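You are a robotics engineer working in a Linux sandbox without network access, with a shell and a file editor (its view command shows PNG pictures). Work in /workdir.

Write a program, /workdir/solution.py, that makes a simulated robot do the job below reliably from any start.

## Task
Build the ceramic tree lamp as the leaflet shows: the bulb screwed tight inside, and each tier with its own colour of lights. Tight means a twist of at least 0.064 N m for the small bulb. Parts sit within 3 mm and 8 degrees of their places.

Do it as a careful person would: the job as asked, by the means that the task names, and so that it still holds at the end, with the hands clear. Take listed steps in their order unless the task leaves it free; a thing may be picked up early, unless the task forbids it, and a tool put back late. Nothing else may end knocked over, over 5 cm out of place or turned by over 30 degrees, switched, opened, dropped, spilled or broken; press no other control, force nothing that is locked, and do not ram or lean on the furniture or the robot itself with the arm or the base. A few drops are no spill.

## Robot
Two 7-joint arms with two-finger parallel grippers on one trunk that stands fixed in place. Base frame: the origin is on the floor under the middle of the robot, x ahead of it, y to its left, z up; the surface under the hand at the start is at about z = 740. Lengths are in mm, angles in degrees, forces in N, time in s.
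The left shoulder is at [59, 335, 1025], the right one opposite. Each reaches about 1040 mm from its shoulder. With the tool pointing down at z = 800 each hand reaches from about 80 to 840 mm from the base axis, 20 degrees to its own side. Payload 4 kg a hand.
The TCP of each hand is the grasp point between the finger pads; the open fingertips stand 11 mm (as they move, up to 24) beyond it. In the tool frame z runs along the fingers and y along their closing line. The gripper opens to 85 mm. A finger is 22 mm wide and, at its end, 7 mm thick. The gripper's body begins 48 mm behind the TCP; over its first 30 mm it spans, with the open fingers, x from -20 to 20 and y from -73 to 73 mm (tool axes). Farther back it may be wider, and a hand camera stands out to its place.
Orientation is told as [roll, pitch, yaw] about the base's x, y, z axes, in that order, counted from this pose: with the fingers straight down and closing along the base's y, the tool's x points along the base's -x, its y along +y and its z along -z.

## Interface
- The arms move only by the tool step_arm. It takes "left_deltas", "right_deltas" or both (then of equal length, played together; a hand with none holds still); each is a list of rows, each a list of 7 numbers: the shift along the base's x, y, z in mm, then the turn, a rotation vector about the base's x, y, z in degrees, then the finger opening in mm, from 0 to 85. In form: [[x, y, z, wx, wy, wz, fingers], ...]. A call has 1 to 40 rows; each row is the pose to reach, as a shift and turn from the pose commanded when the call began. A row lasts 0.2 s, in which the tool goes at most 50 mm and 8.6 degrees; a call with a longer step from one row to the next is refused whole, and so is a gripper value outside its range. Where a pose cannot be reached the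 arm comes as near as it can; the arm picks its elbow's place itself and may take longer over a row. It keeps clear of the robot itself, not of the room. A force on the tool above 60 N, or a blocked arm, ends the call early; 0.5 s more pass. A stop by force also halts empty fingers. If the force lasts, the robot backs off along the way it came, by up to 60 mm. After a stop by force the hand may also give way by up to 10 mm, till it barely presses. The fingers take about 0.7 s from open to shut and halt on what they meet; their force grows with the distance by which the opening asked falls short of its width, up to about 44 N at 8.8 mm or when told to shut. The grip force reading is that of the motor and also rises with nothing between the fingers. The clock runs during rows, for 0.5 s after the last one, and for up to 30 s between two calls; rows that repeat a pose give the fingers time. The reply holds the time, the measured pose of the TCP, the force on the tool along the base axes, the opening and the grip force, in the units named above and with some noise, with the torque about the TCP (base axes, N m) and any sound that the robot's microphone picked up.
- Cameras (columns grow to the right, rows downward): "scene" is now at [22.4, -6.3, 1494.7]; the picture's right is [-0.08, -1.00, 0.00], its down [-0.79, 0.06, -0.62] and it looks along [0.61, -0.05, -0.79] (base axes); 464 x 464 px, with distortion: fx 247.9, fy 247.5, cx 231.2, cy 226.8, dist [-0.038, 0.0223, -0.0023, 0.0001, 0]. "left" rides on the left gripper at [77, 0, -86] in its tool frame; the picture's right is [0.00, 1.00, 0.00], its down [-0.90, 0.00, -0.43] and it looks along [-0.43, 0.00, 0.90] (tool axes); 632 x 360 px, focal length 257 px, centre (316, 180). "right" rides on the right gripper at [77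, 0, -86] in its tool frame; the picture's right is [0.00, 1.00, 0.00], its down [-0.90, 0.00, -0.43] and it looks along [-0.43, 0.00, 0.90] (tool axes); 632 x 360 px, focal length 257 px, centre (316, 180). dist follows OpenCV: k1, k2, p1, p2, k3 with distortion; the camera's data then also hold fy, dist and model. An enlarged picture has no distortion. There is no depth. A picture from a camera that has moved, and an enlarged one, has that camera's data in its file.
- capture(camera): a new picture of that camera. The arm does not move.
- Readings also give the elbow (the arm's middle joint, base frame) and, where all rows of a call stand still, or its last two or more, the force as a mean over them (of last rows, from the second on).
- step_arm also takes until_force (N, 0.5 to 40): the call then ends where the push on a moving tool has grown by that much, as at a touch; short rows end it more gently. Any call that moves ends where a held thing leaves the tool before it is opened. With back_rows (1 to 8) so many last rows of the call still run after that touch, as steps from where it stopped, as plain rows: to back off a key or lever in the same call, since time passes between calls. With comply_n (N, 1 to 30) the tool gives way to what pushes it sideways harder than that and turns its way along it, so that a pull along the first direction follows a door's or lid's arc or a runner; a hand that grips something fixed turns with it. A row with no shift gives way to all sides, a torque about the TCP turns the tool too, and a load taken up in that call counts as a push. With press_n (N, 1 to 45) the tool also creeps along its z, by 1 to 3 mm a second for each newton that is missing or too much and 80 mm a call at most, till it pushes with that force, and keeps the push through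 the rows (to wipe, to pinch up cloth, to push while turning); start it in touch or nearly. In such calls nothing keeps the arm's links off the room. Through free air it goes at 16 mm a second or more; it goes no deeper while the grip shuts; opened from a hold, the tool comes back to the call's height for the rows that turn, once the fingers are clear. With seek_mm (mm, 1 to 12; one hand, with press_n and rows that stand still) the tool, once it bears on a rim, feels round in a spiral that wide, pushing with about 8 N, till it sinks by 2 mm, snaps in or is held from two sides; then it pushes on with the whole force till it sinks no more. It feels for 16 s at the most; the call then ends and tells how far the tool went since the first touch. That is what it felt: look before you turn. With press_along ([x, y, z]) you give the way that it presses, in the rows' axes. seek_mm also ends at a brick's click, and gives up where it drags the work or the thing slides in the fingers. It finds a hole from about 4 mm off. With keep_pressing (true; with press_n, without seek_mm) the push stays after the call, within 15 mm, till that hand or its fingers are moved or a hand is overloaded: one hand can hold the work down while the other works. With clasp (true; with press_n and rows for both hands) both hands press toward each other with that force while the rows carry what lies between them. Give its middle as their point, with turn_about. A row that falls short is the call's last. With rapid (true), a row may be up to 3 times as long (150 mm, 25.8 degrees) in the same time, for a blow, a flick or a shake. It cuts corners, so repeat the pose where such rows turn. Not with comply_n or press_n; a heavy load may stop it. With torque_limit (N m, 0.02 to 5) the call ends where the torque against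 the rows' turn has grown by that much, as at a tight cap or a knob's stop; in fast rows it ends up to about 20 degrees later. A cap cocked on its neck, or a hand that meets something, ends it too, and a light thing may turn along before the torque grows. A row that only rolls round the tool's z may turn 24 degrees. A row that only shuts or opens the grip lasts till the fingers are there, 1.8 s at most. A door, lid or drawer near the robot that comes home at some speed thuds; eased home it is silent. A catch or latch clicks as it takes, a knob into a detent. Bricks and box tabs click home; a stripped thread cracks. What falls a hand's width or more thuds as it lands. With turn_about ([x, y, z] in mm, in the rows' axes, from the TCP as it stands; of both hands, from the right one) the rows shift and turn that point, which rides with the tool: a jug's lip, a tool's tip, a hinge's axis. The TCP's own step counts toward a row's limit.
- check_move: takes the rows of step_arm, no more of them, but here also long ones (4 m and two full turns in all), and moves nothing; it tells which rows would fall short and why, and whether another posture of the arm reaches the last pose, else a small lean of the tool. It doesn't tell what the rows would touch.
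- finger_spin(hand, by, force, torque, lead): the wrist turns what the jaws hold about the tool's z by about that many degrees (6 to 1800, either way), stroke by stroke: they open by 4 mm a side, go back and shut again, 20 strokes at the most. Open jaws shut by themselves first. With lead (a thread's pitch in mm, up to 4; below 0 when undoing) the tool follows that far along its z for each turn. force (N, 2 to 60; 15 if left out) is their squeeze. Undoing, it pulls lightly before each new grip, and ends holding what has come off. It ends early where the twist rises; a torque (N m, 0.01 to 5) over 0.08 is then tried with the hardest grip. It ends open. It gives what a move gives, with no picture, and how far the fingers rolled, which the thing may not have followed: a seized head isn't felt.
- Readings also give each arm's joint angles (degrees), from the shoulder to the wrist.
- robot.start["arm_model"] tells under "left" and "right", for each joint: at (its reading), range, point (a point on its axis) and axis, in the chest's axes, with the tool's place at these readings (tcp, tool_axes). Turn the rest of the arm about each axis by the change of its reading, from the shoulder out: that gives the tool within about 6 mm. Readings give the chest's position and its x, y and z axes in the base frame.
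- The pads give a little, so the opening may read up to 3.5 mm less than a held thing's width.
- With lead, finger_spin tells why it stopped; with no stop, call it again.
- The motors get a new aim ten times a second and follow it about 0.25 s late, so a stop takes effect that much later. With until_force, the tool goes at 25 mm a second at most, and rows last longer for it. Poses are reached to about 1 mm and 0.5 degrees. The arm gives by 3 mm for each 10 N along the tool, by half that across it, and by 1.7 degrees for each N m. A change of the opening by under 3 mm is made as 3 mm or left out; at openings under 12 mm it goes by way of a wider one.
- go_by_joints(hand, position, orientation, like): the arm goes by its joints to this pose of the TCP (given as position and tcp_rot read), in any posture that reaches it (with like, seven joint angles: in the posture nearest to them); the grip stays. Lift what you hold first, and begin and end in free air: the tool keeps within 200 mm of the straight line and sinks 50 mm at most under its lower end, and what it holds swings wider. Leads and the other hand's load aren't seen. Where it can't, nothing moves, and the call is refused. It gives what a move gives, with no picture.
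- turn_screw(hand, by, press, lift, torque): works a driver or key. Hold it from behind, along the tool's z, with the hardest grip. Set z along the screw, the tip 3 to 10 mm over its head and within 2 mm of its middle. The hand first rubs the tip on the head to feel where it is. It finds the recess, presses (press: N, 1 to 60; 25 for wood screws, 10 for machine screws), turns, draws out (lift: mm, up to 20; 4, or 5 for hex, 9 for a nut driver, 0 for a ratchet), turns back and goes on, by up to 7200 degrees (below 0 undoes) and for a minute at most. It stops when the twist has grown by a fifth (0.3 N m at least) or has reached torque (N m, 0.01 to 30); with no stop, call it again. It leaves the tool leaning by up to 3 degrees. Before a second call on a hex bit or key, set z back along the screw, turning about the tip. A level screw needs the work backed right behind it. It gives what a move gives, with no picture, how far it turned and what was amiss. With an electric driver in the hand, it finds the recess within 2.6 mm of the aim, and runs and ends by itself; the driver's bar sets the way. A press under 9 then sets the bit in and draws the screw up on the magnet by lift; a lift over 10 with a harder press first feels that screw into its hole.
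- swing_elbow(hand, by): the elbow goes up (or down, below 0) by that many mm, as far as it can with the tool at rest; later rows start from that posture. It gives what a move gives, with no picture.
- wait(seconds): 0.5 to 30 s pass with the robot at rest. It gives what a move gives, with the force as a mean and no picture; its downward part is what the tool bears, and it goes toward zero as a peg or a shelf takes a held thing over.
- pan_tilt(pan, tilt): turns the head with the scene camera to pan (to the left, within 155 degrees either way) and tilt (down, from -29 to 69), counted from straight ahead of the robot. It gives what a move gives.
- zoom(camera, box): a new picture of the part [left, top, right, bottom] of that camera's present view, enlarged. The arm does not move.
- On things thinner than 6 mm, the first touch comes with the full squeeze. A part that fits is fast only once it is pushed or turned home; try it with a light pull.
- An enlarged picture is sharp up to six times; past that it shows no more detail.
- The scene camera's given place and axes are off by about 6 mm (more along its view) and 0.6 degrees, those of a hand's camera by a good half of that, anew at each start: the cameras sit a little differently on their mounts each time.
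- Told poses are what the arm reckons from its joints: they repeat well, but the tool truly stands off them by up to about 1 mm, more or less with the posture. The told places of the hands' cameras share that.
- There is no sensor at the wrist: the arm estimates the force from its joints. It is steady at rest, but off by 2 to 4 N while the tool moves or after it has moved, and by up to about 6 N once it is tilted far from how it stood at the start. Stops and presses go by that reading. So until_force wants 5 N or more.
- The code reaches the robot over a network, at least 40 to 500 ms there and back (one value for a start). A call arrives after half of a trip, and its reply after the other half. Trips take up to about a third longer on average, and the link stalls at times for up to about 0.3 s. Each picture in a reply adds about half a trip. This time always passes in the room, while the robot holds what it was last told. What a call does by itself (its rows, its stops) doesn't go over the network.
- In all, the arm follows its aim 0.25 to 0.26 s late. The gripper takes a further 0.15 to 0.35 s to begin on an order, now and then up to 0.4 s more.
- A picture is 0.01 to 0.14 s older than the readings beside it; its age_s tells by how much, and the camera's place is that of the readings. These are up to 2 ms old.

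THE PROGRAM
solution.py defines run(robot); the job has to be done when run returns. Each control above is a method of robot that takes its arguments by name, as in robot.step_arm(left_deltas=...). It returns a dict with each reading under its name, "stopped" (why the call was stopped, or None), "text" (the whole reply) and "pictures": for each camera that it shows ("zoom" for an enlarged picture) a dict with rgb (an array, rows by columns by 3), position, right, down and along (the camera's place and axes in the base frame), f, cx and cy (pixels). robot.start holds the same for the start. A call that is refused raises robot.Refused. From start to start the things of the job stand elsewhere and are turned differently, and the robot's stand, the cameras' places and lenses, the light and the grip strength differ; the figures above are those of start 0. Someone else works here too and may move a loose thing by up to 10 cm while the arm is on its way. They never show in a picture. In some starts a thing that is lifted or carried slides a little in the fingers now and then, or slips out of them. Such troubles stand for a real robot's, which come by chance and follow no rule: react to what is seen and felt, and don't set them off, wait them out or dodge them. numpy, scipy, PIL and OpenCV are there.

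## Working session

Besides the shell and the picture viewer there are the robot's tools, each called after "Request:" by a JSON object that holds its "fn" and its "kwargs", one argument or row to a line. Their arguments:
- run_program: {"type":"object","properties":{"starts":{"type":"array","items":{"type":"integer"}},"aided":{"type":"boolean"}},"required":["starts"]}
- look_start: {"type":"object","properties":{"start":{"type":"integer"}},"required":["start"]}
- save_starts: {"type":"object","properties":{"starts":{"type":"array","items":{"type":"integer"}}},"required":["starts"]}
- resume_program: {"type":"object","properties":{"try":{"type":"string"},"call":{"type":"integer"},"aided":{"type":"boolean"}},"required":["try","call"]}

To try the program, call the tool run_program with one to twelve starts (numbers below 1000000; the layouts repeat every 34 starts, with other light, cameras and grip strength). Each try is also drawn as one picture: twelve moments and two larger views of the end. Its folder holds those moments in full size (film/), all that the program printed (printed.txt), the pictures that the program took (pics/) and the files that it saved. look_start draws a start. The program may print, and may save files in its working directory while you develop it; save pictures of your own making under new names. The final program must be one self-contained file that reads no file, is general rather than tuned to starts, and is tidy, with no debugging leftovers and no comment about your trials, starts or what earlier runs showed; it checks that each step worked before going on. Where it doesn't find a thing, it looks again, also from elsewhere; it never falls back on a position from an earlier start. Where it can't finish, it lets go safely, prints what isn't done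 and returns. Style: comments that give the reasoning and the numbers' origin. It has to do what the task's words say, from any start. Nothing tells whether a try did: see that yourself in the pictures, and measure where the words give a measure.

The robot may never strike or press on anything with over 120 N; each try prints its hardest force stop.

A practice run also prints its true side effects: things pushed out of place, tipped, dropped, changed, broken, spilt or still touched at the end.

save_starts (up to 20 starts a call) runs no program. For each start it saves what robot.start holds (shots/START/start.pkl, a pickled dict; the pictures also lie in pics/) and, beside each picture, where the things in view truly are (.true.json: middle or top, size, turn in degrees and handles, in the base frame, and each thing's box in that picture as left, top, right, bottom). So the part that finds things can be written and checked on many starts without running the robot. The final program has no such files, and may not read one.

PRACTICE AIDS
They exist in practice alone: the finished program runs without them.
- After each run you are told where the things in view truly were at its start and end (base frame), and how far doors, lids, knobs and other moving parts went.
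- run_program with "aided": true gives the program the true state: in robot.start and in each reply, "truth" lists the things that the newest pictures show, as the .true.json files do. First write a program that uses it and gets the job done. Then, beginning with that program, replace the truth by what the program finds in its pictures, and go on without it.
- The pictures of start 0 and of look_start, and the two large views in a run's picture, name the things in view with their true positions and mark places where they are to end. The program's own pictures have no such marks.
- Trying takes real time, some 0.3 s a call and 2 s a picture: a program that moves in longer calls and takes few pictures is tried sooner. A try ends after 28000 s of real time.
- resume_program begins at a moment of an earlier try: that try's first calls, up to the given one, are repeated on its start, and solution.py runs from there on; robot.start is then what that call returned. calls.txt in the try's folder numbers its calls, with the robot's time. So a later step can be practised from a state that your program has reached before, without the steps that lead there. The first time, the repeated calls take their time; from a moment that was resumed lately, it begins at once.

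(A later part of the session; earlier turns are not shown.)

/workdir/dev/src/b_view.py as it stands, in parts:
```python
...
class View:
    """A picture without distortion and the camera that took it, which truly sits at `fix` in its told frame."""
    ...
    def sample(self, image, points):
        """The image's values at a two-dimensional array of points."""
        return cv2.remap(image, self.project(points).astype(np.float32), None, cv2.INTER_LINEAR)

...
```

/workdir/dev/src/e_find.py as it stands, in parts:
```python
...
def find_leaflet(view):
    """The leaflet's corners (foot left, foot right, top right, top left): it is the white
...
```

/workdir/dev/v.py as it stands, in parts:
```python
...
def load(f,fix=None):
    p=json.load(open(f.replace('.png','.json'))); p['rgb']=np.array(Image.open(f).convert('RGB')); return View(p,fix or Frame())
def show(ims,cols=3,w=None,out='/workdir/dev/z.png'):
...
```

```bash
cd /workdir; cat dev/e9.py; echo ------; cat dev/e10.py; echo -----; cat dev/t16.py; echo ----; cat dev/t18.py
```

```text
def run(robot):
    sys.stdout=open('log.txt','w',buffering=1)
    B=Worker(robot); B.get_ready()
    get=lambda k:[t for t in B.loose if t.kind==k]
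    base=get('base')[0]; B.loose.remove(base); B.tree.append(base)
    def planner(thing=None,arm=None):
        b=thing or get('bulb')[0]
        return plan_move([(arm,0)] if arm else B.ready_arms(),b,[standing(base.pose(UP*36),y) for y in range(0,360,15)],26,B.obstacles(b))
    arm=planner().arm
    v=B.look_at(arm,base.pose(circle(23,46,4)),base.skin); save('a_base',v); base.pose=fit_base(v,base.pose,25); print('base',base.pose.p,base.pose.yaw,truth(B,'base'))
    plan=B.take(planner); arm=plan.arm
    place=plan.goal*arm.load.pose.inverse()
    B.travel(arm,place.shifted(UP*26)); arm.rest()
    v=arm.look(np.vstack([(arm.pose*arm.load.pose)(arm.load.shape.skin),base.pose(circle(25,46))])); 
    im=v.rgb.copy()
    for pc in arm.load.shape.pieces: cv2.polylines(im,[cv2.convexHull(v.project((arm.pose*arm.load.pose)(pc)).astype(np.int32))],True,(255,0,255))
    v.rgb=im; save('b_hover',v); print('hover',(arm.pose*arm.load.pose).p,truth(B,'bulb'))
    save('c_head',head(B,plan.goal.p+20*UP))
    st=arm.step(arm.line(place.shifted(-UP*12),1.0),until_force=6); print('lower',st,(arm.pose*arm.load.pose).p,txt(B))
    arm.rest(); print((arm.pose*arm.load.pose).p,arm.read('ft_force'))
    save('d_in',arm.look(base.pose(circle(25,46)))); print(truth(B,'bulb'))
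    arm.fingers(31); arm.rest(); save('e_rel',arm.look(base.pose(circle(45,56)))); print(truth(B,'bulb'))
    arm.follow(arm.line(arm.aim.shifted(-45*arm.aim.R[:,2]),8)); arm.load=None
    bulb=Thing('bulb',plan.goal); B.tree.append(bulb)
    arm.rest(2); save('f_back',arm.look(bulb.skin)); print(truth(B,'bulb'),truth(B,'base'))
    save('g_head',head(B,plan.goal.p+20*UP))
    for a in B.arms:
        for turn in range(-90,91,30):
            p=tool_pose(base.pose(UP*(36+44)),a.outward(base.pose.p)+turn); print(a.side,turn,round(a.slack(p),1),end='; ')
    print()
    arm=max(B.arms,key=lambda a:a.slack(tool_pose(base.pose(UP*80),a.outward(base.pose.p))))
    if arm.white is None: B.calibrate(arm)
    arm.grip=40
    p=tool_pose(base.pose(UP*(36+30+fingertips(21.6))),arm.outward(base.pose.p))
    B.travel(arm,p.shifted(UP*35)); arm.rest(); save('h_top',arm.look(np.vstack([bulb.skin,base.pose(circle(25,46))]))); print(truth(B,'bulb'))
    print(arm.step(arm.line(p,4),until_force=8))
    for i in range(5):
        r=B.link.call('finger_spin',hand=arm.side,by=360,force=15,torque=0.1,lead=2.6); arm.aim=arm.pose; print(i,txt(B))
        save(f'i_spin{i}',arm.look(base.pose(circle(35,46)))); print(truth(B,'bulb'),truth(B,'base'))
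        if r['stopped']: break
    arm.grip=40; arm.follow(arm.line(arm.aim.shifted(UP*50),10))
------
def held_overlay(arm,v):
    im=v.rgb.copy()
    for pc in arm.load.shape.pieces: cv2.polylines(im,[cv2.convexHull(v.project((arm.pose*arm.load.pose)(pc)).astype(np.int32))],True,(255,0,255))
    return im[:,:,::-1]
def run(robot):
    sys.stdout=open('log.txt','w',buffering=1)
    B=Worker(robot); B.get_ready(); D=[]
    B.link.call('pan_tilt',pan=120,tilt=0); B.link.call('capture',camera='scene'); B.link.call('capture',camera='left'); B.link.call('capture',camera='right')
    get=lambda k:[t for t in B.loose if t.kind==k]
    base=get('base')[0]; B.loose.remove(base); B.tree.append(base); top=base
    def mk(kind,goals,rise):
        def planner(thing=None,arm=None):
            ps=[plan_move([(arm,0)] if arm else B.ready_arms(),b,goals,rise,B.obstacles(b)) for b in ([thing] if thing else get(kind))]
            return min((p for p in ps if p),key=lambda p:p.cost,default=None)
        return planner
    def take(planner):
        for _ in range(3):
            p=planner()
            if p and B.take(p): return p
    def tr(arm,name,near):
        B.link.call('capture',camera=arm.side)
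        return [t for t in truth(B,name) if norm((np.array(t['centre'])-near)[:2])<30]
    def rec(tag,arm,v):
        D.append(dict(tag=tag,view=dump(v),fix=(arm.fix.p,arm.fix.R),white=arm.white,hand=(arm.pose.p,arm.pose.R),opening=arm.opening,load=arm.load and (arm.load.kind,arm.load.pose.p,arm.load.pose.R),tree=[(t.kind,t.pose.p,t.pose.R) for t in B.tree]))
        pickle.dump(D,open('data.pkl','wb'))
    def hook(tag,arm):
        arm.rest(); v=arm.look(Thing(arm.load.kind,arm.pose*arm.load.pose).surroundings); rec(tag,arm,v)
    B.hook=hook
    def down(arm,place,beyond,force):
        st=arm.step(arm.line(place.shifted(-UP*beyond),1.0),until_force=force); f=arm.read('ft_force'); z=(arm.pose*arm.load.pose).p
        arm.rest(); print('  down',bool(st),z,f,'rest',(arm.pose*arm.load.pose).p,arm.read('ft_force'),[l for l in B.link.readings['text'].split('\n') if 'heard' in l])
    def off(arm,plan):
        arm.fingers(plan.width+RELEASE); t=Thing(arm.load.kind,plan.goal); arm.load=None; B.tree.append(t)
        arm.follow(arm.line(arm.aim.shifted(-45*arm.aim.R[:,2]),8)); return t
    arm=B.busy
    v=B.look_at(arm,base.pose(circle(23,46,4)),base.skin); rec('base',arm,v); base.pose=fit_base(v,base.pose,25); print('base',base.pose.p,base.pose.yaw,tr(arm,'base',base.pose.p))
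    for kind,colour,offsets in zip(TIERS,LIGHTS,((0,0,1.5,2.5),(0,1,2,0),(0,0,0,0))):
        plan=take(mk(kind,[standing(top.pose(UP*top.shape.shoulder),top.pose.yaw+90*i) for i in range(4)],26)); arm=plan.arm
        place=plan.goal*arm.load.pose.inverse()
        B.travel(arm,place.shifted(UP*26)); arm.rest(); v=arm.look(); rec('hover',arm,v); cv2.imwrite(f'{kind}_a.png',held_overlay(arm,v))
        print(' hover',(arm.pose*arm.load.pose).p,(arm.pose*arm.load.pose).yaw,tr(arm,kind+' tree',plan.goal.p),'goal',plan.goal.p,plan.goal.yaw)
        down(arm,place,12,6); print(tr(arm,kind+' tree',plan.goal.p)); z=(arm.pose*arm.load.pose).p[2]
        t=off(arm,plan); t.pose.p[2]=z; top=t
        v=B.look_at(arm,t.pose(t.shape.sockets),t.skin); rec('tier',arm,v); save(f'{kind}_b',v); fit=fit_tier(v,kind,t.pose,15); print(' seat',fit and (fit.p,fit.yaw),tr(arm,kind+' tree',plan.goal.p)); t.pose=fit or t.pose
        S=list(t.pose(t.shape.sockets))
        for i,o in enumerate(offsets):
            plan=take(mk(colour,[standing(p-STEM*UP,y) for p in S for y in range(0,360,15)],26))
            if not plan: print('no plan'); continue
            arm=plan.arm; S=[p for p in S if norm((p-plan.goal.p)[:2])>3]
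            B.hook('lifted',arm)
            place=plan.goal*arm.load.pose.inverse()
            B.travel(arm,place.shifted(UP*26)); arm.rest(); v=arm.look(np.vstack([Thing(colour,arm.pose*arm.load.pose).surroundings,plan.goal(circle(12,11))])); rec('hover',arm,v); cv2.imwrite(f'{colour}{i}_b.png',held_overlay(arm,v))
            h=find_hole(v,standing(plan.goal(UP*(STEM-1.2))),HOLE,8); d=np.zeros(3) if h is None else (h-plan.goal.p)*(1,1,0); print(' hole',None if h is None else d,'lean',turn_and_lean(place),'offset',o)
            place=place.shifted(d+o*place.R[:,1]); arm.follow(arm.line(place.shifted(UP*15),4))
            down(arm,place,6,8); print('   ',plan.goal.p,tr(arm,colour,plan.goal.p),tr(arm,kind+' tree',t.pose.p))
            l=off(arm,plan); arm.rest(); v=arm.look(l.middle+(l.skin-l.middle)*1.5); rec('placed',arm,v); save(f'{colour}{i}_c',v); print('   after',tr(arm,colour,plan.goal.p),tr(arm,kind+' tree',t.pose.p))
    B.park()
-----
from v import *
import time
def fit_held(view,hand,load,axes):
    shape=load.shape; pose=hand*load.pose; pivot=pose(shape.grip*UP)
    fw=np.cross(hand.R[:,1],-UP)
    x=np.zeros(4)
    def posed(x): 
        R=turned(x[3]*hand.R[:,1]); return Frame(pivot+R@(pose.p-pivot)+x[0]*fw+x[1]*hand.R[:,1]-x[2]*UP,R@pose.R)
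    for k,ax in enumerate(axes):
        cur=posed(x); pts,n=contour(view,[cur(p) for p in shape.pieces],0.7); ok=view.shows(pts); pts,n=cur.inverse()(pts[ok]),n[ok]
        turns=x[3]+np.array(ax[3]); sh=np.array(list(itertools.product(*ax[:3])))+x[:3]
        off=sh@np.array([fw,hand.R[:,1],-UP])
        S=np.array([edge_strength(view,posed(np.array([0,0,0,t]))(pts)[None]+off[:,None],n) for t in turns])
        i,j=np.unravel_index(S.argmax(),S.shape); x=np.r_[sh[j],turns[i]]
    return x,S.max(),posed(x)
ar=np.arange; ims=[]
for s in (9,11,2,1):
    o=[]
    for v in records(f'020_start{s}'):
        if v.load and v.load.kind in LIGHTS:
            t0=time.time()
            x,sc,p=fit_held(v,v.hand,v.load,[([0],ar(-1.5,1.6,.3),ar(-2,9,.3),ar(-8,8.1,1)),([0],ar(-.3,.31,.1),ar(-.6,.61,.1),ar(-1,1.1,.25))])
            o.append(f'{x[1]:5.1f}{x[2]:5.1f}{x[3]:5.1f} {sc:.2f} |')
            if s==1 or s==9: ims.append(crop(v,overlay(v,Thing(v.load.kind,p).pieces),np.vstack([v.held.skin,v.held.pose(circle(7,-8))]),(120,200)))
            if v.tag=='hover': print(s,v.load.kind[:3],f'{turn_and_lean(v.hand)[1]:3.0f}',*o); o=[]
print(time.time()-t0)
show(ims,15)
----
from v import *
ims=[]
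for s in (9,11,2,1):
    for v in records(f'020_start{s}'):
        if v.load and v.load.kind in TIERS:
            o=[]; im=v.rgb.copy()
            for p in v.held.pose(v.load.shape.sockets-1.2*UP):
                h=find_hole(v,standing(p),HOLE,7); cv2.polylines(im,[v.project(p+circle(HOLE)).astype(np.int32)],True,(255,0,255))
                if h is not None: o.append((v.hand.R.T@(h-p))[:2].round(1))
            print(s,v.load.kind,v.tag,*o)
            if v.tag=='gripped': ims.append(im)
show(ims,3,560)
```

```bash
cd /workdir; ls; ls runs | tail -30; ls runs/020_start9 | head -60; cat start0/pics/000_scene.json | head -50
```

```text
__pycache__
dev
pics
runs
shots
solution.py
start0
006_start0
007_start0
008_start0
009_start0
010_start0
011_start1
011_start13
011_start18
011_start20
011_start27
011_start31
012_start0
012_start11
012_start2
012_start3
012_start33
012_start49
012_start56
012_start9
015_start11
015_start9
016_start3
017_start3
018_start3
019_start9
020_start1
020_start11
020_start2
020_start9
021_start9
blue0_b.png
blue0_c.png
blue1_b.png
blue1_c.png
blue2_b.png
blue2_c.png
blue3_b.png
blue3_c.png
calls.txt
data.pkl
film
film.png
large_a.png
large_b.png
log.txt
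medium_a.png
medium_b.png
pics
printed.txt
red0_b.png
red0_c.png
red1_b.png
red1_c.png
red2_b.png
red2_c.png
red3_b.png
red3_c.png
small_a.png
small_b.png
solution.py
yellow0_b.png
yellow0_c.png
yellow1_b.png
yellow1_c.png
yellow2_b.png
yellow2_c.png
{"position": [22.4, -6.3, 1494.7], "right": [-0.0801, -0.9968, 0.0], "down": [-0.7853, 0.0631, -0.6158], "along": [0.6139, -0.0493, -0.7879], "f": 247.9, "cx": 231.2, "cy": 226.8, "fy": 247.5, "dist": [-0.038, 0.0223, -0.0023, 0.0001, 0], "model": "radial", "age_s": 0.038}
```

View /workdir/start0/pics/000_scene.png

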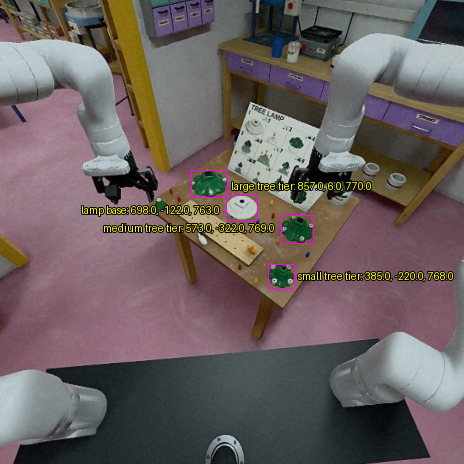

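```bash
cd /workdir/dev; cat > t19.py <<'E'
from v import *
d=pickle.load(open('/workdir/runs/012_start0/over.pkl','rb'))
print(type(d), d.keys() if isinstance(d,dict) else len(d))
v=View(d) if isinstance(d,dict) and 'rgb' in d else None
c=find_leaflet(v)
across,down=np.meshgrid(np.linspace(0,1,1100),np.linspace(0,1,800))
pts=c[3]+across[...,None]*(c[2]-c[3])+down[...,None]*(c[0]-c[3])
show([v.sample(v.rgb,pts)],1)
E
python3 t19.py; cat /workdir/runs/020_start9/printed.txt | tail -30; cat /workdir/runs/020_start9/log.txt | head -80
```

```text
<class 'dict'> dict_keys(['rgb', 'position', 'right', 'down', 'along', 'f', 'cx', 'cy'])
calibration right [-2.7 -3.8  2.4 -0.2  0.   0.1  3.   0.2  0.3 -0.1] [517.9 -15.9 758.3] 63 0.08375174168576772
base [ 604.8 -111.8  740. ] -40.29019779004808 [{'centre': [605.0, -112.0, 763.0], 'yaw': -130.0, 'tilt': 0, 'foot_top_z': [740.0, 786.0]}]
  refit large tier 0.91 (array([-1.2,  1. ,  0. ]), -0.1) [-0.3  1.5  0. ]
take large tier right 2.1 [40. 16.] [772.6  -6.9 812.2]
  gripped 40.0 28.5 [ 0.4 -0.5  0.4] [-0.1 -0.1 -0.2]
  lifted 40.0 None
 hover [ 605.4 -112.3  799.3] -40.387109702672774 [{'centre': [605.0, -112.0, 829.0], 'yaw': 140.0, 'tilt': 0, 'foot_top_z': [799.0, 860.0]}] goal [ 604.8 -111.8  774. ] -40.29019779004808
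  down True [ 605.  -112.2  774.3] [ 0.3  1.2 -1.6] rest [ 605.  -112.3  774.3] [ 0.3  1.4 -2.1] []
[{'centre': [605.0, -112.0, 804.0], 'yaw': 140.0, 'tilt': 0, 'foot_top_z': [774.0, 834.0]}]
 seat (array([ 605.1, -112.9,  774.3]), -40.505964368235446) [{'centre': [605.0, -112.0, 804.0], 'yaw': 140.0, 'tilt': 0, 'foot_top_z': [774.0, 834.0]}]
  refit red light 0.92 (array([-0.2, -0. ,  0. ]), 0.0) [-0.2 -0.   0. ]
take red light right 0.9 [15.  0.] [ 631.2 -253.6  780.2]
  gripped 12.4 28.9 [-0.3 -0.2 -0.8] [-0.3 -0.6  0. ]
  lifted 12.4 None
 hole [0.1 0.3 0. ] lean (150.0, -2.8092649331382038e-18) offset 0
  down True [ 658.4 -157.7  783.2] [-0.4 -0.6  1.4] rest [ 658.5 -157.6  783.2] [-0.2 -0.5  1. ] []
    [ 658.3 -158.4  783.3] [{'centre': [659.0, -158.0, 802.0], 'yaw': -180.0, 'tilt': 0, 'foot_top_z': [783.0, 820.0]}] [{'centre': [605.0, -113.0, 804.0], 'yaw': 140.0, 'tilt': 0, 'foot_top_z': [774.0, 834.0]}]
   after [{'centre': [659.0, -158.0, 801.0], 'yaw': -180.0, 'tilt': 0, 'foot_top_z': [783.0, 820.0]}] [{'centre': [605.0, -113.0, 804.0], 'yaw': 140.0, 'tilt': 0, 'foot_top_z': [774.0, 834.0]}]
  refit red light 0.92 (array([-0.3, -0.3,  0. ]), 0.0) [-0.3 -0.3  0. ]
take red light right 0.9 [45.  0.] [ 395.1 -200.2  780.2]
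  gripped 12.4 28.1 [ 0.2 -0.4 -0.6] [ 0.4 -0.1 -0.8]
  lifted 12.4 None
 hole [-0.4 -0.1  0. ] lean (150.20000000000005, -3.206686010076343e-17) offset 0
  down True [551.5 -67.8 783. ] [-0.1 -0.9  1.3] rest [551.5 -67.7 783. ] [ 0.1 -0.8  1. ] []
    [551.9 -67.5 783.3] [{'centre': [552.0, -67.0, 801.0], 'yaw': 22.0, 'tilt': 0, 'foot_top_z': [783.0, 820.0]}] [{'centre': [605.0, -112.0, 804.0], 'yaw': 140.0, 'tilt': 0, 'foot_top_z': [774.0, 834.0]}]
   after [{'centre': [552.0, -67.0, 801.0], 'yaw': 22.0, 'tilt': 0, 'foot_top_z': [783.0, 820.0]}] [{'centre': [605.0, -112.0, 804.0], 'yaw': 140.0, 'tilt': 0, 'foot_top_z': [774.0, 834.0]}]
  refit red light 0.92 (array([ 0.1, -0.1,  0. ]), 0.0) [ 0.1 -0.1  0. ]
take red light right 1.9 [30. -8.] [ 320.3 -170.7  780. ]
  gripped 12.4 29.2 [ 1.  -0.2 -0.4] [-0.4  0.8  0.2]
  lifted 12.4 None
 hole [-0.1 -0.1  0. ] lean (30.414090137216732, -8.100024104935592) offset 1.5
  down True [ 560.5 -167.5  793.9] [0.2 2.  1.5] rest [ 560.5 -167.5  793.9] [0.4 2.2 1.4] []
    [ 559.6 -166.1  783.3] [{'centre': [562.0, -168.0, 812.0], 'yaw': -105.0, 'tilt': 1, 'foot_top_z': [794.0, 831.0]}] [{'centre': [605.0, -112.0, 804.0], 'yaw': 140.0, 'tilt': 0, 'foot_top_z': [774.0, 834.0]}]
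   after [{'centre': [560.0, -166.0, 801.0], 'yaw': -109.0, 'tilt': 0, 'foot_top_z': [783.0, 820.0]}] [{'centre': [605.0, -112.0, 804.0], 'yaw': 140.0, 'tilt': 0, 'foot_top_z': [774.0, 834.0]}]
  refit red light 0.93 (array([-0.2, -0.2,  0. ]), 0.0) [-0.2 -0.2  0. ]
take red light right 2.9 [45. 16.] [650.4 141.8 779.4]
  gripped 12.7 28.9 [-0.2 -0.9 -0.5] [-0.7 -0.4  0.9]
  lifted 12.7 None
 hole [-0.6  0.6  0. ] lean (45.21831523475018, 15.800396288656339) offset 2.5
  down True [651.5 -59.5 783. ] [-0.7 -0.7  1.9] rest [651.7 -59.7 782.9] [-0.8  0.2  2.5] []
    [650.6 -59.7 783.3] [{'centre': [652.0, -60.0, 802.0], 'yaw': -140.0, 'tilt': 2, 'foot_top_z': [783.0, 820.0]}] [{'centre': [605.0, -112.0, 804.0], 'yaw': 138.0, 'tilt': 0, 'foot_top_z': [774.0, 834.0]}]
   after [{'centre': [652.0, -60.0, 801.0], 'yaw': -140.0, 'tilt': 0, 'foot_top_z': [783.0, 820.0]}] [{'centre': [605.0, -112.0, 804.0], 'yaw': 138.0, 'tilt': 0, 'foot_top_z': [774.0, 834.0]}]
  refit medium tier 0.85 (array([0.2, 0. , 0. ]), 0.0) [-1.2 -1.2  0. ]
take medium tier right 0.1 [46.  0.] [ 506.3 -254.3  811.8]
  gripped 31.9 29.4 [ 0.7 -1.4 -0. ] [-1.2  0.6  1.3]
  lifted 31.9 None
 hover [ 605.3 -114.3  848. ] -40.38276614879196 [{'centre': [607.0, -115.0, 877.0], 'yaw': -130.0, 'tilt': 0, 'foot_top_z': [848.0, 906.0]}] goal [ 605.1 -112.9  822.3] -40.505964368235446
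  down True [ 604.  -113.9  831.4] [-1.1  0.5 -0.3] rest [ 604.3 -114.3  831.7] [-1.5  2.1  0.6] []
[{'centre': [606.0, -115.0, 861.0], 'yaw': -130.0, 'tilt': 1, 'foot_top_z': [831.0, 891.0]}]
 seat (array([ 605.3, -112.7,  831.7]), -41.615021245408876) [{'centre': [605.0, -113.0, 851.0], 'yaw': -131.0, 'tilt': 0, 'foot_top_z': [822.0, 880.0]}]
  refit yellow light 0.91 (array([ 0.1, -0.2,  0. ]), 0.0) [ 0.1 -0.2  0. ]
take yellow light right 1.1 [-30.   0.] [442.    5.6 780.2]
  gripped 12.7 29.5 [ 1.  -0.3 -0.1] [-0.6 -0.9 -0.1]
  lifted 12.7 None
 hole [5.  0.2 0. ] lean (0.09790553258989121, 0.20002193374592106) offset 0
  down False [ 663.7 -110.4  836.3] [0.7 0.2 3.1] rest [ 663.1 -110.3  835.3] [0.1 0.1 2.4] []
    [ 657.2 -109.6  841. ] [{'centre': [663.0, -110.0, 854.0], 'yaw': -167.0, 'tilt': 1, 'foot_top_z': [836.0, 873.0]}] [{'centre': [613.0, -113.0, 859.0], 'yaw': -131.0, 'tilt': 15, 'foot_top_z': [808.0, 910.0]}]
   after [{'centre': [657.0, -108.0, 849.0], 'yaw': -162.0, 'tilt': 0, 'foot_top_z': [831.0, 868.0]}] [{'centre': [605.0, -112.0, 851.0], 'yaw': -131.0, 'tilt': 0, 'foot_top_z': [822.0, 880.0]}]
  refit yellow light 0.83 (array([-0. , -0.1,  0. ]), 0.0) [-0.  -0.1  0. ]
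take yellow light right 0.9 [45.  0.] [382.2 -40.6 780.2]
  gripped 12.7 28.7 [ 0.6 -0.6 -0.4] [1.2 0.2 0.9]
  lifted 12.7 None
 hole [4.9 0.2 0. ] lean (0.19999999999998863, -9.139820450002516e-18) offset 1
  down True [ 558.6 -117.2  842.2] [-0.5  1.1  1.1] rest [ 558.7 -117.1  842.2] [-0.5  1.2  0.8] []
    [ 553.4 -115.7  841. ] [{'centre': [559.0, -118.0, 861.0], 'yaw': -89.0, 'tilt': 1, 'foot_top_z': [842.0, 879.0]}] [{'centre': [605.0, -112.0, 851.0], 'yaw': -131.0, 'tilt': 0, 'foot_top_z': [822.0, 880.0]}]
   after [] [{'centre': [605.0, -112.0, 851.0], 'yaw': -131.0, 'tilt': 0, 'foot_top_z': [822.0, 880.0]}]
  refit yellow light 0.89 (array([-0. , -0.1,  0. ]), 0.0) [-0.  -0.1  0. ]
take yellow light right 1.1 [-30.   0.] [477.2  38.6 780.2]
  gripped 12.4 28.6 [ 0.7  0.1 -0.8] [-0.3 -0.4  0.2]
  lifted 12.4 None
 hole [-0.9  5.5  0. ] lean (90.00052360329471, -0.10000274159714279) offset 2
  down False [604.  -53.9 838.1] [-0.1  1.6  4.5] rest [604.  -53.9 837.6] [0.1 1.6 3.9] []
    [602.3 -60.8 841. ] [{'centre': [604.0, -53.0, 856.0], 'yaw': 16.0, 'tilt': 0, 'foot_top_z': [837.0, 875.0]}] [{'centre': [605.0, -107.0, 857.0], 'yaw': -132.0, 'tilt': 11, 'foot_top_z': [812.0, 902.0]}]
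   after [{'centre': [597.0, -71.0, 852.0], 'yaw': -7.0, 'tilt': 48, 'foot_top_z': [834.0, 871.0]}] [{'centre': [605.0, -112.0, 851.0], 'yaw': -130.0, 'tilt': 0, 'foot_top_z': [822.0, 880.0]}]
  refit yellow light 0.63 (array([0.3, 0.3, 0. ]), 0.0) [0.3 0.3 0. ]
  refit yellow light 0.63 (array([0.4, 0.4, 0. ]), 0.0) [0.4 0.4 0. ]
  refit yellow light 0.62 (array([0.4, 0.4, 0. ]), 0.0) [0.4 0.4 0. ]
no plan
  refit small tier 0.81 (array([ 1.1, -0.5,  0. ]), 0.0) [-0.2 -1.9  0. ]
take small tier right 0.1 [49.  0.] [ 374.2 -302.1  810.5]
```

View /workdir/dev/z.png

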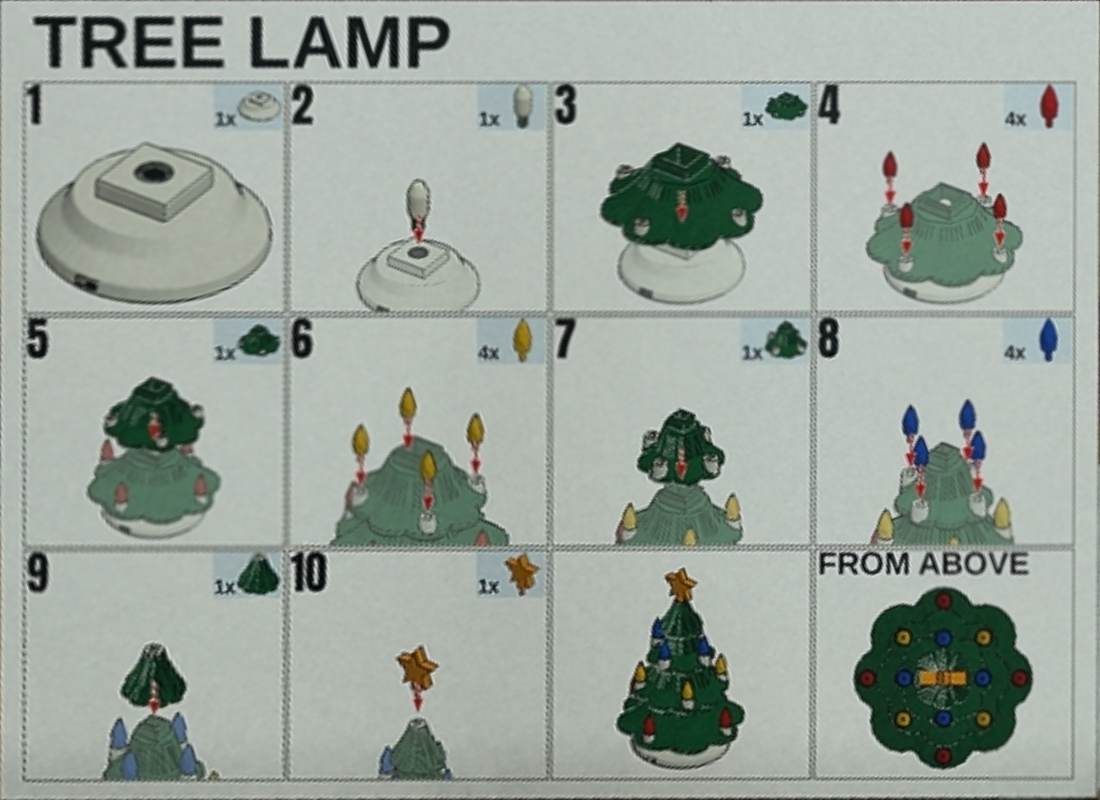

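View /workdir/runs/020_start9/film.png

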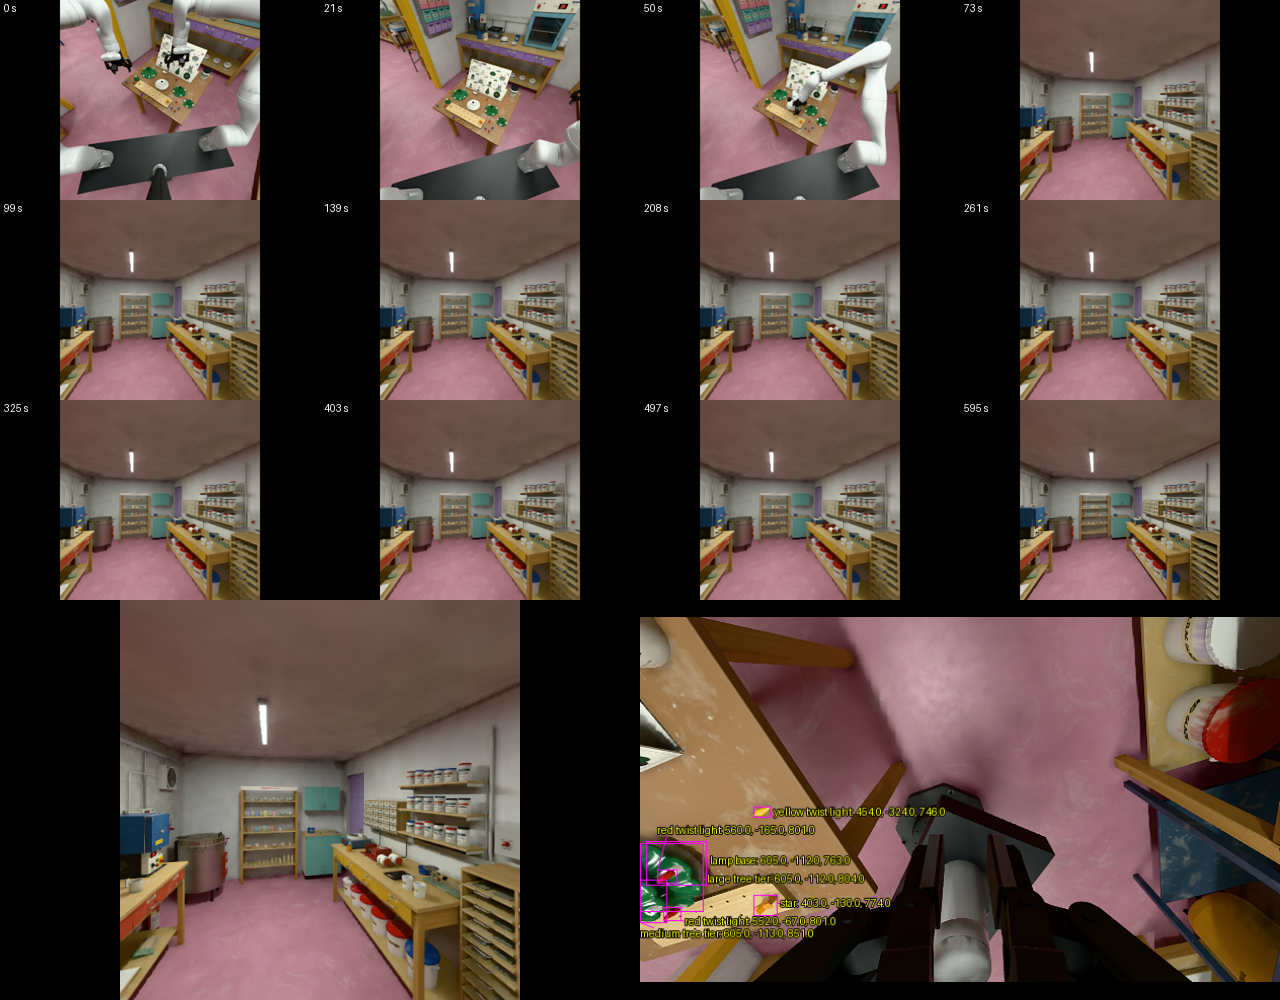

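```bash
cd /workdir/dev; python3 t16.py; python3 t18.py; grep -n "no plan" -B4 /workdir/runs/020_start1/log.txt | head -40
```

```text
9 red  -0   0.1 -0.4  0.0 0.68 |   0.0 -1.1 -0.2 0.83 |  -0.1 -0.8  0.0 0.72 |
9 red   0   0.6 -0.2  0.2 0.65 |   0.9 -0.3  0.2 0.85 |   0.6 -0.2  0.0 0.81 |
9 red  -8   0.9 -0.1  1.0 0.66 |   1.1  0.2  0.2 0.79 |   1.5  0.0  0.0 0.78 |
9 red  16   1.1 -1.9 -1.0 0.65 |   1.0 -1.3 -1.0 0.75 |   1.2 -1.1 -0.2 0.80 |
9 yel   0  -0.1 -0.2  0.2 0.69 |   0.3 -0.3  0.0 0.79 |   0.3 -0.2  0.2 0.78 |
9 yel   0   1.5  0.3 -1.2 0.50 |   1.2 -0.2 -2.0 0.57 |   1.3  0.1 -5.0 0.64 |
9 yel  -0   0.1 -0.6  0.0 0.71 |  -0.1 -0.7 -0.5 0.82 |   0.1 -0.8  0.0 0.80 |
9 blu  -0   0.9  0.6  0.8 0.77 |   0.6  0.1  0.2 0.78 |   0.5  1.0  1.2 0.69 |
9 blu  -0   1.2 -0.6 -2.2 0.77 |   1.2 -0.5 -0.2 0.80 |   1.2 -0.1  0.5 0.70 |
9 blu  -8   0.7 -0.1  0.0 0.82 |   0.7 -0.1 -0.5 0.84 |   0.6 -1.0  0.5 0.69 |
9 blu  24   1.0 -1.4 -5.2 0.57 |   0.7 -0.6 -6.8 0.55 |   0.8 -1.7 -6.0 0.55 |
11 red  -0   0.7 -0.3 -1.2 0.67 |   0.4 -0.3 -0.8 0.82 |   0.4  0.1 -1.0 0.80 |
11 red   0   0.0  0.3 -0.2 0.67 |  -0.1  0.1 -0.5 0.74 |  -0.1  0.3 -0.2 0.79 |
11 red   0   0.0  0.6  0.0 0.66 |  -0.1  0.2 -0.5 0.80 |  -0.7  0.2 -0.5 0.83 |
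11 yel   0  -0.2 -0.4 -0.8 0.63 |  -0.5 -0.1 -0.5 0.78 |  -0.3 -0.2 -0.5 0.83 |
11 yel  -8  -0.5 -0.4 -1.0 0.71 |  -0.6 -0.4 -1.0 0.83 |  -0.3  0.0  0.0 0.80 |
11 yel  -8   0.0 -0.3 -0.5 0.62 |  -0.4 -0.6 -0.8 0.62 |  -0.6 -0.5  0.0 0.79 |
11 yel  -0  -0.3 -0.1 -1.8 0.66 |   0.1  0.7 -0.5 0.82 |   0.0  0.6  0.0 0.82 |
11 blu  -0   0.6  0.4  0.0 0.74 |   0.6  0.6 -0.2 0.73 |   0.5  0.3  0.0 0.77 |
11 blu  -0  -0.2  1.7  0.5 0.73 |   0.0  1.1  0.2 0.74 |  -0.2  2.0  0.5 0.70 |
11 blu  -0  -0.3  0.4 -0.2 0.76 |  -0.8 -0.4 -0.5 0.85 |  -0.8  0.1 -0.2 0.81 |
11 blu  -8   0.1  0.9  0.0 0.73 |   0.1  0.9  0.0 0.72 |   0.5  1.4  0.8 0.73 |
2 red  -0   0.2 -0.1  0.2 0.68 |   0.3  0.0  0.5 0.78 |   0.6 -0.6  0.2 0.84 |
2 red  -8   0.9 -0.1  0.0 0.72 |   1.1 -0.4  0.0 0.81 |   0.7 -0.5  0.2 0.81 |
2 red   8   0.4 -1.1 -0.5 0.79 |   0.4 -0.8 -0.2 0.84 |   0.3 -1.1 -0.5 0.83 |
2 red  32   1.8  0.7 -2.0 0.42 |   1.2 -2.1 -6.0 0.52 |   1.2 -2.6  2.0 0.68 |
2 yel  -0   0.3  0.0  0.5 0.69 |   0.0  0.3  1.0 0.74 |   0.1  0.1  0.5 0.84 |
2 yel  -0  -0.1 -0.7  0.2 0.66 |   0.0 -0.8  0.0 0.80 |   0.0 -0.3  0.2 0.76 |
2 yel  -0  -0.8 -0.2  0.8 0.64 |  -0.9 -0.5  0.2 0.74 |  -0.3 -0.2  0.5 0.83 |
2 yel   8  -0.3 -0.7  0.5 0.67 |  -0.1 -0.9 -0.5 0.70 |   0.0 -1.2 -0.2 0.79 |
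2 blu  -1   0.0  0.0  0.2 0.78 |  -0.1 -0.5  0.2 0.84 |  -0.3 -1.0  0.0 0.72 |
2 blu  -0   0.5 -0.1  0.8 0.80 |   0.5 -0.4  0.5 0.80 |   0.2  0.0  0.2 0.84 |
2 blu  -0   0.9 -0.2  0.2 0.78 |   0.7 -0.1  0.0 0.82 |   0.5  0.0  0.2 0.85 |
2 blu   0  -0.9  0.4  0.5 0.69 |  -0.9  0.3  0.0 0.70 |  -0.7 -0.2  0.5 0.61 |
1 red   0  -0.1  0.3  0.5 0.73 |  -0.5  0.0  0.2 0.84 |  -0.3  0.3  0.2 0.78 |
1 red   0  -0.2 -0.4 -0.2 0.41 |  -0.1  0.0  0.0 0.60 |  -0.1 -0.6 -0.2 0.84 |
1 red   8   0.1 -0.2  0.0 0.68 |   0.1 -0.8  0.0 0.81 |   0.0 -0.7 -0.2 0.75 |
1 red   8  -0.1  0.8  0.5 0.60 |   0.1  0.3  0.8 0.72 |   0.1  4.4 -0.8 0.76 |
1 yel   0   1.0 -0.2 -0.5 0.65 |   1.1 -0.6 -0.5 0.78 |   1.0 -0.5 -0.2 0.75 |
1 yel   1   1.0 -0.5 -0.5 0.57 |   1.3 -0.6 -0.5 0.73 |   1.4 -0.8 -0.2 0.72 |
1 yel   8   1.7 -0.7 -1.2 0.58 |   1.4  0.2 -1.0 0.66 |   1.6 -1.0 -0.5 0.77 |
1 yel   9  -1.6 -0.3  0.2 0.57 |  -1.7 -0.2  0.0 0.69 |  -1.5 -1.0 -0.8 0.73 |
1 blu   0   0.3 -0.1  0.0 0.73 |   0.2 -0.1  0.0 0.79 |   0.5  2.6  1.2 0.67 |
1 blu  -8  -0.9 -0.2 -0.2 0.83 |  -0.2 -0.3 -0.5 0.86 |  -0.3 -0.8 -0.2 0.77 |
0.08678388595581055
9 large gripped [0.2 1.1] [0.4 0.8] [-0.2  0.5] [-0.2  0.9]
9 large hover [0.4 1.2] [0.7 0.9] [0.1 0.8] [0.3 1. ]
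9 medium gripped [-0.   1.8] [0.1 1.8]
9 medium hover [0.4 1.5]
9 small gripped [-0.2  0.5] [-0.2  0.6] [-0.1  0.7]
9 small hover [0.2 0. ] [0.  0.7] [0.2 0.3]
11 large gripped [-0.6 -0.5] [-0.6 -0.2] [-0.6 -0.3] [-0.3 -0.6]
11 large hover [-0.1 -0.6] [ 0.  -0.3] [-0.3 -0.5] [ 0.  -0.6]
11 medium gripped [ 0.1 -0.7] [ 0.2 -1. ]
11 medium hover [-0.2 -1.3] [ 0.3 -0.8]
11 small gripped [0.4 1.2] [0.7 0.4] [0.2 0.6]
11 small hover [0.6 1.6] [0.9 0.8] [0.4 1.2]
2 large gripped [-0.2  1.2] [0.1 0.9] [0.1 0.6] [-0.4  0.6]
2 large hover [-1.1 -1.9] [-3.7  1.1] [-0.6  3.1] [0.2 0.4]
2 medium gripped [-0.2  0.2] [-0.2  0.5]
2 medium hover [-0.2 -0. ] [-0.6  0.5]
2 small gripped [ 0.2 -0.4] [ 0.4 -0.2] [ 0.4 -0.5]
2 small hover [-0.1 -0.7] [ 0.1 -0.6] [ 0.2 -0.8]
1 large gripped [-0.4 -0.2] [-0.  -0.1] [ 0.1 -0.6] [-0.4 -0.6]
1 large hover [-0.4 -0.2] [-0.2 -0.1] [-0.1 -0.4] [-0.4 -0.3]
1 medium gripped [-0.4  1.7] [-0.6  1.3]
1 medium hover [-0.6  1.7] [-0.7  1.2]
1 small gripped [ 0.  -0.7] [-0.3 -0.3] [0.1 0.1]
1 small hover [ 0.3 -0.7] [ 0.2 -0.5] [0.3 0.1]
103- hole [-0.9 -0.6  0. ] lean (-134.97181964142828, -8.100096420303782) offset 0
104-  down False [ 696.3 -255.3  876.9] [-1.5  2.   9.9] rest [ 696.5 -255.4  876.9] [-1.1  2.2  9.8] []
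105-    [ 697.2 -254.7  878.1] [{'centre': [696.0, -255.0, 895.0], 'yaw': -87.0, 'tilt': 0, 'foot_top_z': [877.0, 914.0]}] [{'centre': [719.0, -226.0, 896.0], 'yaw': -128.0, 'tilt': 0, 'foot_top_z': [868.0, 925.0]}]
106-   after [{'centre': [696.0, -255.0, 895.0], 'yaw': -87.0, 'tilt': 0, 'foot_top_z': [877.0, 914.0]}] [{'centre': [719.0, -226.0, 896.0], 'yaw': -128.0, 'tilt': 0, 'foot_top_z': [868.0, 924.0]}]
107:no plan
108:no plan
```

```bash
cd /workdir; for r in 018_start3 019_start9 021_start9; do echo == $r; cut -c1-600 runs/$r/log.txt | tail -22; done; cat dev/cl.sh; python3 - <<'E'
import json
d=json.load(open('/workdir/shots/3/pics/000_scene.true.json')); print(str(d)[:1500])
E
```

```text
== 018_start3
([{'name': 'lamp base', 'centre': [713.0, -132.0, 763.0], 'size': [126.0, 126.0, 46.0], 'yaw': -147.0, 'tilt': 0, 'foot_top_z': [740.0, 786.0]}, {'name': 'small bulb', 'centre': [713.0, -132.0, 800.0], 'size': [22.0, 22.0, 59.0], 'yaw': -91.0, 'tilt': 0, 'foot_top_z': [770.0, 829.0]}], 14)
['lamp base', 'large tree tier', 'red twist light', 'red twist light', 'medium tree tier', 'yellow twist light', 'yellow twist light', 'yellow twist light', 'small tree tier', 'blue twist light', 'star', 'small bulb', 'drilled block', 'tree lamp leaflet']
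[-0.06, -0.06, -0.06, -0.06, -0.07, -0.07, -0.06, -0.05, -0.07, -0.06, -0.07, -0.06]
[-0.06, -0.07, -0.06, -0.06, -0.05, -0.05, -0.05, -0.05]
0.08 ['right_position: [713.9, -131.2, 823.6]', 'right_tcp_rot: [0.3, -0.5, -166.5]', 'right_ft_force: [-1.2, -1.1, 1.6]', 'right_mean force: [-1.21, -1.06, 1.65]', 'right_wrist_torque: [0.19, -0.25, -0.1]', 'right_grip_width: 32.0', 'right_grasp_force: 0.1', 'fingers rolled: 2.0', 'strokes: 2', 'stopped: the twist at the wrist rose to the torque asked for']
[('lamp base', [713.0, -132.0, 763.0], -149.0), ('small bulb', [713.0, -132.0, 800.0], -93.0)]
0.1 ['right_position: [713.9, -131.1, 823.7]', 'right_tcp_rot: [0.2, -0.6, -168.9]', 'right_ft_force: [-1.5, 0.5, 0.1]', 'right_mean force: [-1.48, 0.47, 0.13]', 'right_wrist_torque: [-0.04, -0.39, -0.08]', 'right_grip_width: 32.0', 'right_grasp_force: 0.2', 'fingers rolled: 2.0', 'strokes: 2', 'stopped: the twist at the wrist rose to the torque asked for']
[('lamp base', [713.0, -132.0, 763.0], -151.0), ('small bulb', [713.0, -132.0, 800.0], -96.0)]
0.12 ['right_position: [714.1, -131.0, 823.9]', 'right_tcp_rot: [0.0, -0.8, -178.5]', 'right_ft_force: [-0.5, -1.0, -0.3]', 'right_mean force: [-0.48, -0.89, -0.26]', 'right_wrist_torque: [0.07, -0.15, -0.06]', 'right_grip_width: 32.0', 'right_grasp_force: 0.1', 'fingers rolled: 2.0', 'strokes: 2', 'stopped: the twist at the wrist rose to the torque asked for']
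[('lamp base', [713.0, -132.0, 763.0], -157.0), ('small bulb', [713.0, -132.0, 800.0], -105.0)]
0.15 ['right_position: [714.3, -131.4, 823.9]', 'right_tcp_rot: [0.0, -0.6, 164.4]', 'right_ft_force: [-1.3, -0.5, 0.5]', 'right_mean force: [-1.25, -0.5, 0.54]', 'right_wrist_torque: [0.03, -0.27, 0.0]', 'right_grip_width: 32.0', 'right_grasp_force: 0.1', 'fingers rolled: 2.0', 'strokes: 2', 'stopped: the twist at the wrist rose to the torque asked for']
[('lamp base', [713.0, -132.0, 763.0], -174.0), ('small bulb', [713.0, -132.0, 800.0], -121.0)]
0.2 ['right_position: [714.5, -131.7, 823.2]', 'right_tcp_rot: [0.3, -0.7, 124.4]', 'right_ft_force: [0.0, 0.4, 0.7]', 'right_mean force: [-0.04, 0.57, 0.9]', 'right_wrist_torque: [-0.04, -0.05, -0.07]', 'right_grip_width: 32.0', 'right_grasp_force: 0.1', 'fingers rolled: 40.0', 'strokes: 1']
[('lamp base', [714.0, -130.0, 763.0], 150.0), ('small bulb', [714.0, -130.0, 800.0], -159.0)]
0.3 ['right_position: [714.4, -131.3, 823.7]', 'right_tcp_rot: [0.5, -0.2, 84.4]', 'right_ft_force: [-0.9, 0.8, 0.5]', 'right_mean force: [-0.17, 0.86, 0.62]', 'right_wrist_torque: [-0.13, -0.18, 0.0]', 'right_grip_width: 32.0', 'right_grasp_force: 0.1', 'fingers rolled: 40.0', 'strokes: 1']
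[('lamp base', [714.0, -130.0, 763.0], 112.0), ('small bulb', [714.0, -130.0, 800.0], 163.0)]
== 019_start9
    [602.5 -60.2 831.2] [{'centre': [602.0, -60.0, 849.0], 'yaw': 1.0, 'tilt': 0, 'foot_top_z': [831.0, 868.0]}] [{'centre': [606.0, -112.0, 851.0], 'yaw': -131.0, 'tilt': 0, 'foot_top_z': [822.0, 880.0]}]
   after [{'centre': [603.0, -60.0, 849.0], 'yaw': 1.0, 'tilt': 0, 'foot_top_z': [831.0, 868.0]}] [{'centre': [606.0, -112.0, 851.0], 'yaw': -131.0, 'tilt': 0, 'foot_top_z': [822.0, 880.0]}]
  refit yellow light 0.84 (array([ 0.2, -0.3,  0. ]), 0.0) [ 0.2 -0.3  0. ]
  refit blue light 0.89 (array([ 0.1, -0.3,  0. ]), 0.0) [ 0.1 -0.3  0. ]
  refit yellow light 0.9 (array([-1. ,  0.6,  0. ]), 0.0) [-1.   0.6  0. ]
  refit yellow light 0.85 (array([ 0.7, -0.9,  0. ]), 0.0) [ 0.7 -0.9  0. ]
  refit blue light 0.91 (array([ 1.3, -1.1,  0. ]), 0.0) [ 1.3 -1.1  0. ]
  refit yellow light 0.86 (array([ 0.5, -0.8,  0. ]), 0.0) [ 0.5 -0.8  0. ]
  refit yellow light 0.85 (array([-0.9,  1.1,  0. ]), 0.0) [-0.9  1.1  0. ]
  refit blue light 0.9 (array([-1.4,  1.2,  0. ]), 0.0) [-1.4  1.2  0. ]
  refit yellow light 0.9 (array([-0.8,  0.9,  0. ]), 0.0) [-0.8  0.9  0. ]
  refit yellow light 0.0 (array([0., 0., 0.]), 0.0) [0. 0. 0.]
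  refit blue light 0.0 (array([0., 0., 0.]), 0.0) [0. 0. 0.]
  refit yellow light 0.0 (array([0., 0., 0.]), 0.0) [0. 0. 0.]
no plan
  refit yellow light 0.0 (array([0., 0., 0.]), 0.0) [0. 0. 0.]
  refit blue light 0.0 (array([0., 0., 0.]), 0.0) [0. 0. 0.]
  refit yellow light 0.0 (array([0., 0., 0.]), 0.0) [0. 0. 0.]
no plan
  refit red light 0.0 (array([0., 0., 0.]), 0.0) [0. 0. 0.]
  refit blue light 0.0 (array([0., 0., 0.]), 0.0) [0. 0. 0.]
  refit small tier 0.0 (array([ 1.2, -0.7,  0. ]), -0.0) [0. 0. 0.]
== 021_start9
    [-0.24  0.41 -0.22  0.96] [ 0.16  0.31 -0.32 -0.29] [ 0.16  0.41 -0.62  0.79]
    [0.36 0.31 0.18 0.12] [-0.04 -0.29 -0.32  0.67] [ 0.06 -0.39 -0.32 -0.18]
4 [-45.   0.] [ 0.31 -0.19 -0.21]
    [ 0.31 -0.19 -0.11 -0.06] [ 0.21 -0.09  0.29  0.92] [ 0.21 -0.19  0.09 -0.07]
    [0.01 0.41 0.19 0.71] [ 0.01  0.41 -0.21  0.58] [ 0.21  0.31 -0.11  1.06]
    [-0.19 -0.29 -0.21  0.55] [ 0.01 -0.29 -0.11 -0.83] [ 0.01 -0.29 -0.31  0.5 ]
    [ 0.91 -0.09 -0.01  0.69] [-0.39  0.31  0.19  0.9 ] [-0.99  0.01  0.39  0.34]
6 [19.  0.] [-0.38  0.09 -0.4 ]
    [ 0.42 -0.01  0.5   1.41] [ 0.22 -0.01 -0.4   0.74] [ 0.22 -0.21 -0.3   0.84]
    [ 0.32 -0.01  0.    0.82] [ 0.12 -0.01  0.1   1.04] [ 0.42 -0.11 -0.1   0.62]
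    [ 0.22  0.09 -0.4  -0.46] [0.22 0.09 0.2  0.95] [0.22 0.19 0.1  0.18]
    [ 0.22 -0.11  0.5   0.63] [-0.08 -0.01 -0.2   0.98] [ 0.12 -0.01 -0.1   1.55]
7 [139.   0.] [ 0.1   0.36 -0.59]
    [ 0.2   0.16  0.31 -0.59] [ 0.1   0.66 -0.09 -0.32] [ 0.1  -0.24 -0.39  0.66]
    [ 0.3  -0.14  0.31  1.51] [0.4  0.56 0.31 0.45] [ 0.2  -0.34 -0.09  0.74]
    [0.   0.06 0.11 1.44] [-0.4   0.46 -0.09  0.85] [-0.3   0.26 -0.59  0.01]
    [-0.2  -0.14  0.41  1.44] [ 0.1   0.16 -0.09  0.82] [ 0.2   0.66 -0.19  0.46]
8 [-100.    0.] [ 0.38 -0.36 -0.18]
    [ 0.48 -0.36 -0.28 -0.43] [-0.42 -0.46  0.32 -0.17] [ 0.08 -0.26  0.12  0.27]
    [-0.22 -0.46 -0.08  0.21] [-0.12 -0.26 -0.28  1.03] [-0.12 -0.26  0.42  0.43]
    [0.58 0.54 0.22 0.68] [0.18 0.84 0.52 1.42] [0.08 0.34 0.02 0.66]
    [-0.02 -0.16 -0.28  0.99] [-0.22 -0.16  0.52  1.22] [ 0.18 -0.16  0.32 -0.21]
#!/bin/bash
sed "s/'centre': //g; s/'foot_top_z': //g; s/'yaw': //g; s/'tilt': /t/g; s/\.0,/,/g; s/\.0\]/]/g; s/array//g; s/  */ /g; s/\(\.[0-9]\)[0-9][0-9][0-9]*/\1/g" "$@"
{'time_s': 0.0, 'things': [{'name': 'lamp base', 'centre': [715.0, -133.0, 763.0], 'size': [126.0, 126.0, 46.0], 'yaw': -142.0, 'tilt': 0, 'foot_top_z': [740.0, 786.0], 'box': [205, 228, 232, 249]}, {'name': 'large tree tier', 'centre': [859.0, 0.0, 770.0], 'size': [155.0, 155.0, 60.0], 'yaw': 25.0, 'tilt': 0, 'foot_top_z': [740.0, 800.0], 'box': [170, 211, 202, 235]}, {'name': 'red twist light', 'centre': [477.0, -42.0, 758.0], 'size': [13.0, 13.0, 37.0], 'yaw': -88.0, 'tilt': 0, 'foot_top_z': [740.0, 777.0]}, {'name': 'red twist light', 'centre': [602.0, 93.0, 758.0], 'size': [13.0, 13.0, 37.0], 'yaw': -167.0, 'tilt': 0, 'foot_top_z': [740.0, 777.0]}, {'name': 'red twist light', 'centre': [512.0, 3.0, 758.0], 'size': [13.0, 13.0, 37.0], 'yaw': -106.0, 'tilt':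 0, 'foot_top_z': [740.0, 777.0]}, {'name': 'red twist light', 'centre': [654.0, 156.0, 758.0], 'size': [13.0, 13.0, 37.0], 'yaw': 10.0, 'tilt': 0, 'foot_top_z': [740.0, 777.0]}, {'name': 'medium tree tier', 'centre': [594.0, -248.0, 769.0], 'size': [124.0, 124.0, 58.0], 'yaw': -141.0, 'tilt': 0, 'foot_top_z': [740.0, 798.0], 'box': [235, 241, 263, 266]}, {'name': 'yellow twist light', 'centre': [540.0, 20.0, 758.0], 'size': [13.0, 13.0, 37.0], 'yaw': -53.0, 'tilt': 0, 'foot_top_z': [740.0, 777.0]}, {'name': 'yellow twist light', 'centre': [651.0, -42.0, 758.0], 'size': [13.0, 13.0, 37.0], 'yaw': 141.0, 'tilt': 0, 'foot_top_z': [740.0, 777.0]}, {'name': 'yellow twist light', 'centre': [411.0, -89.0, 758.0], 'size': [13.
```

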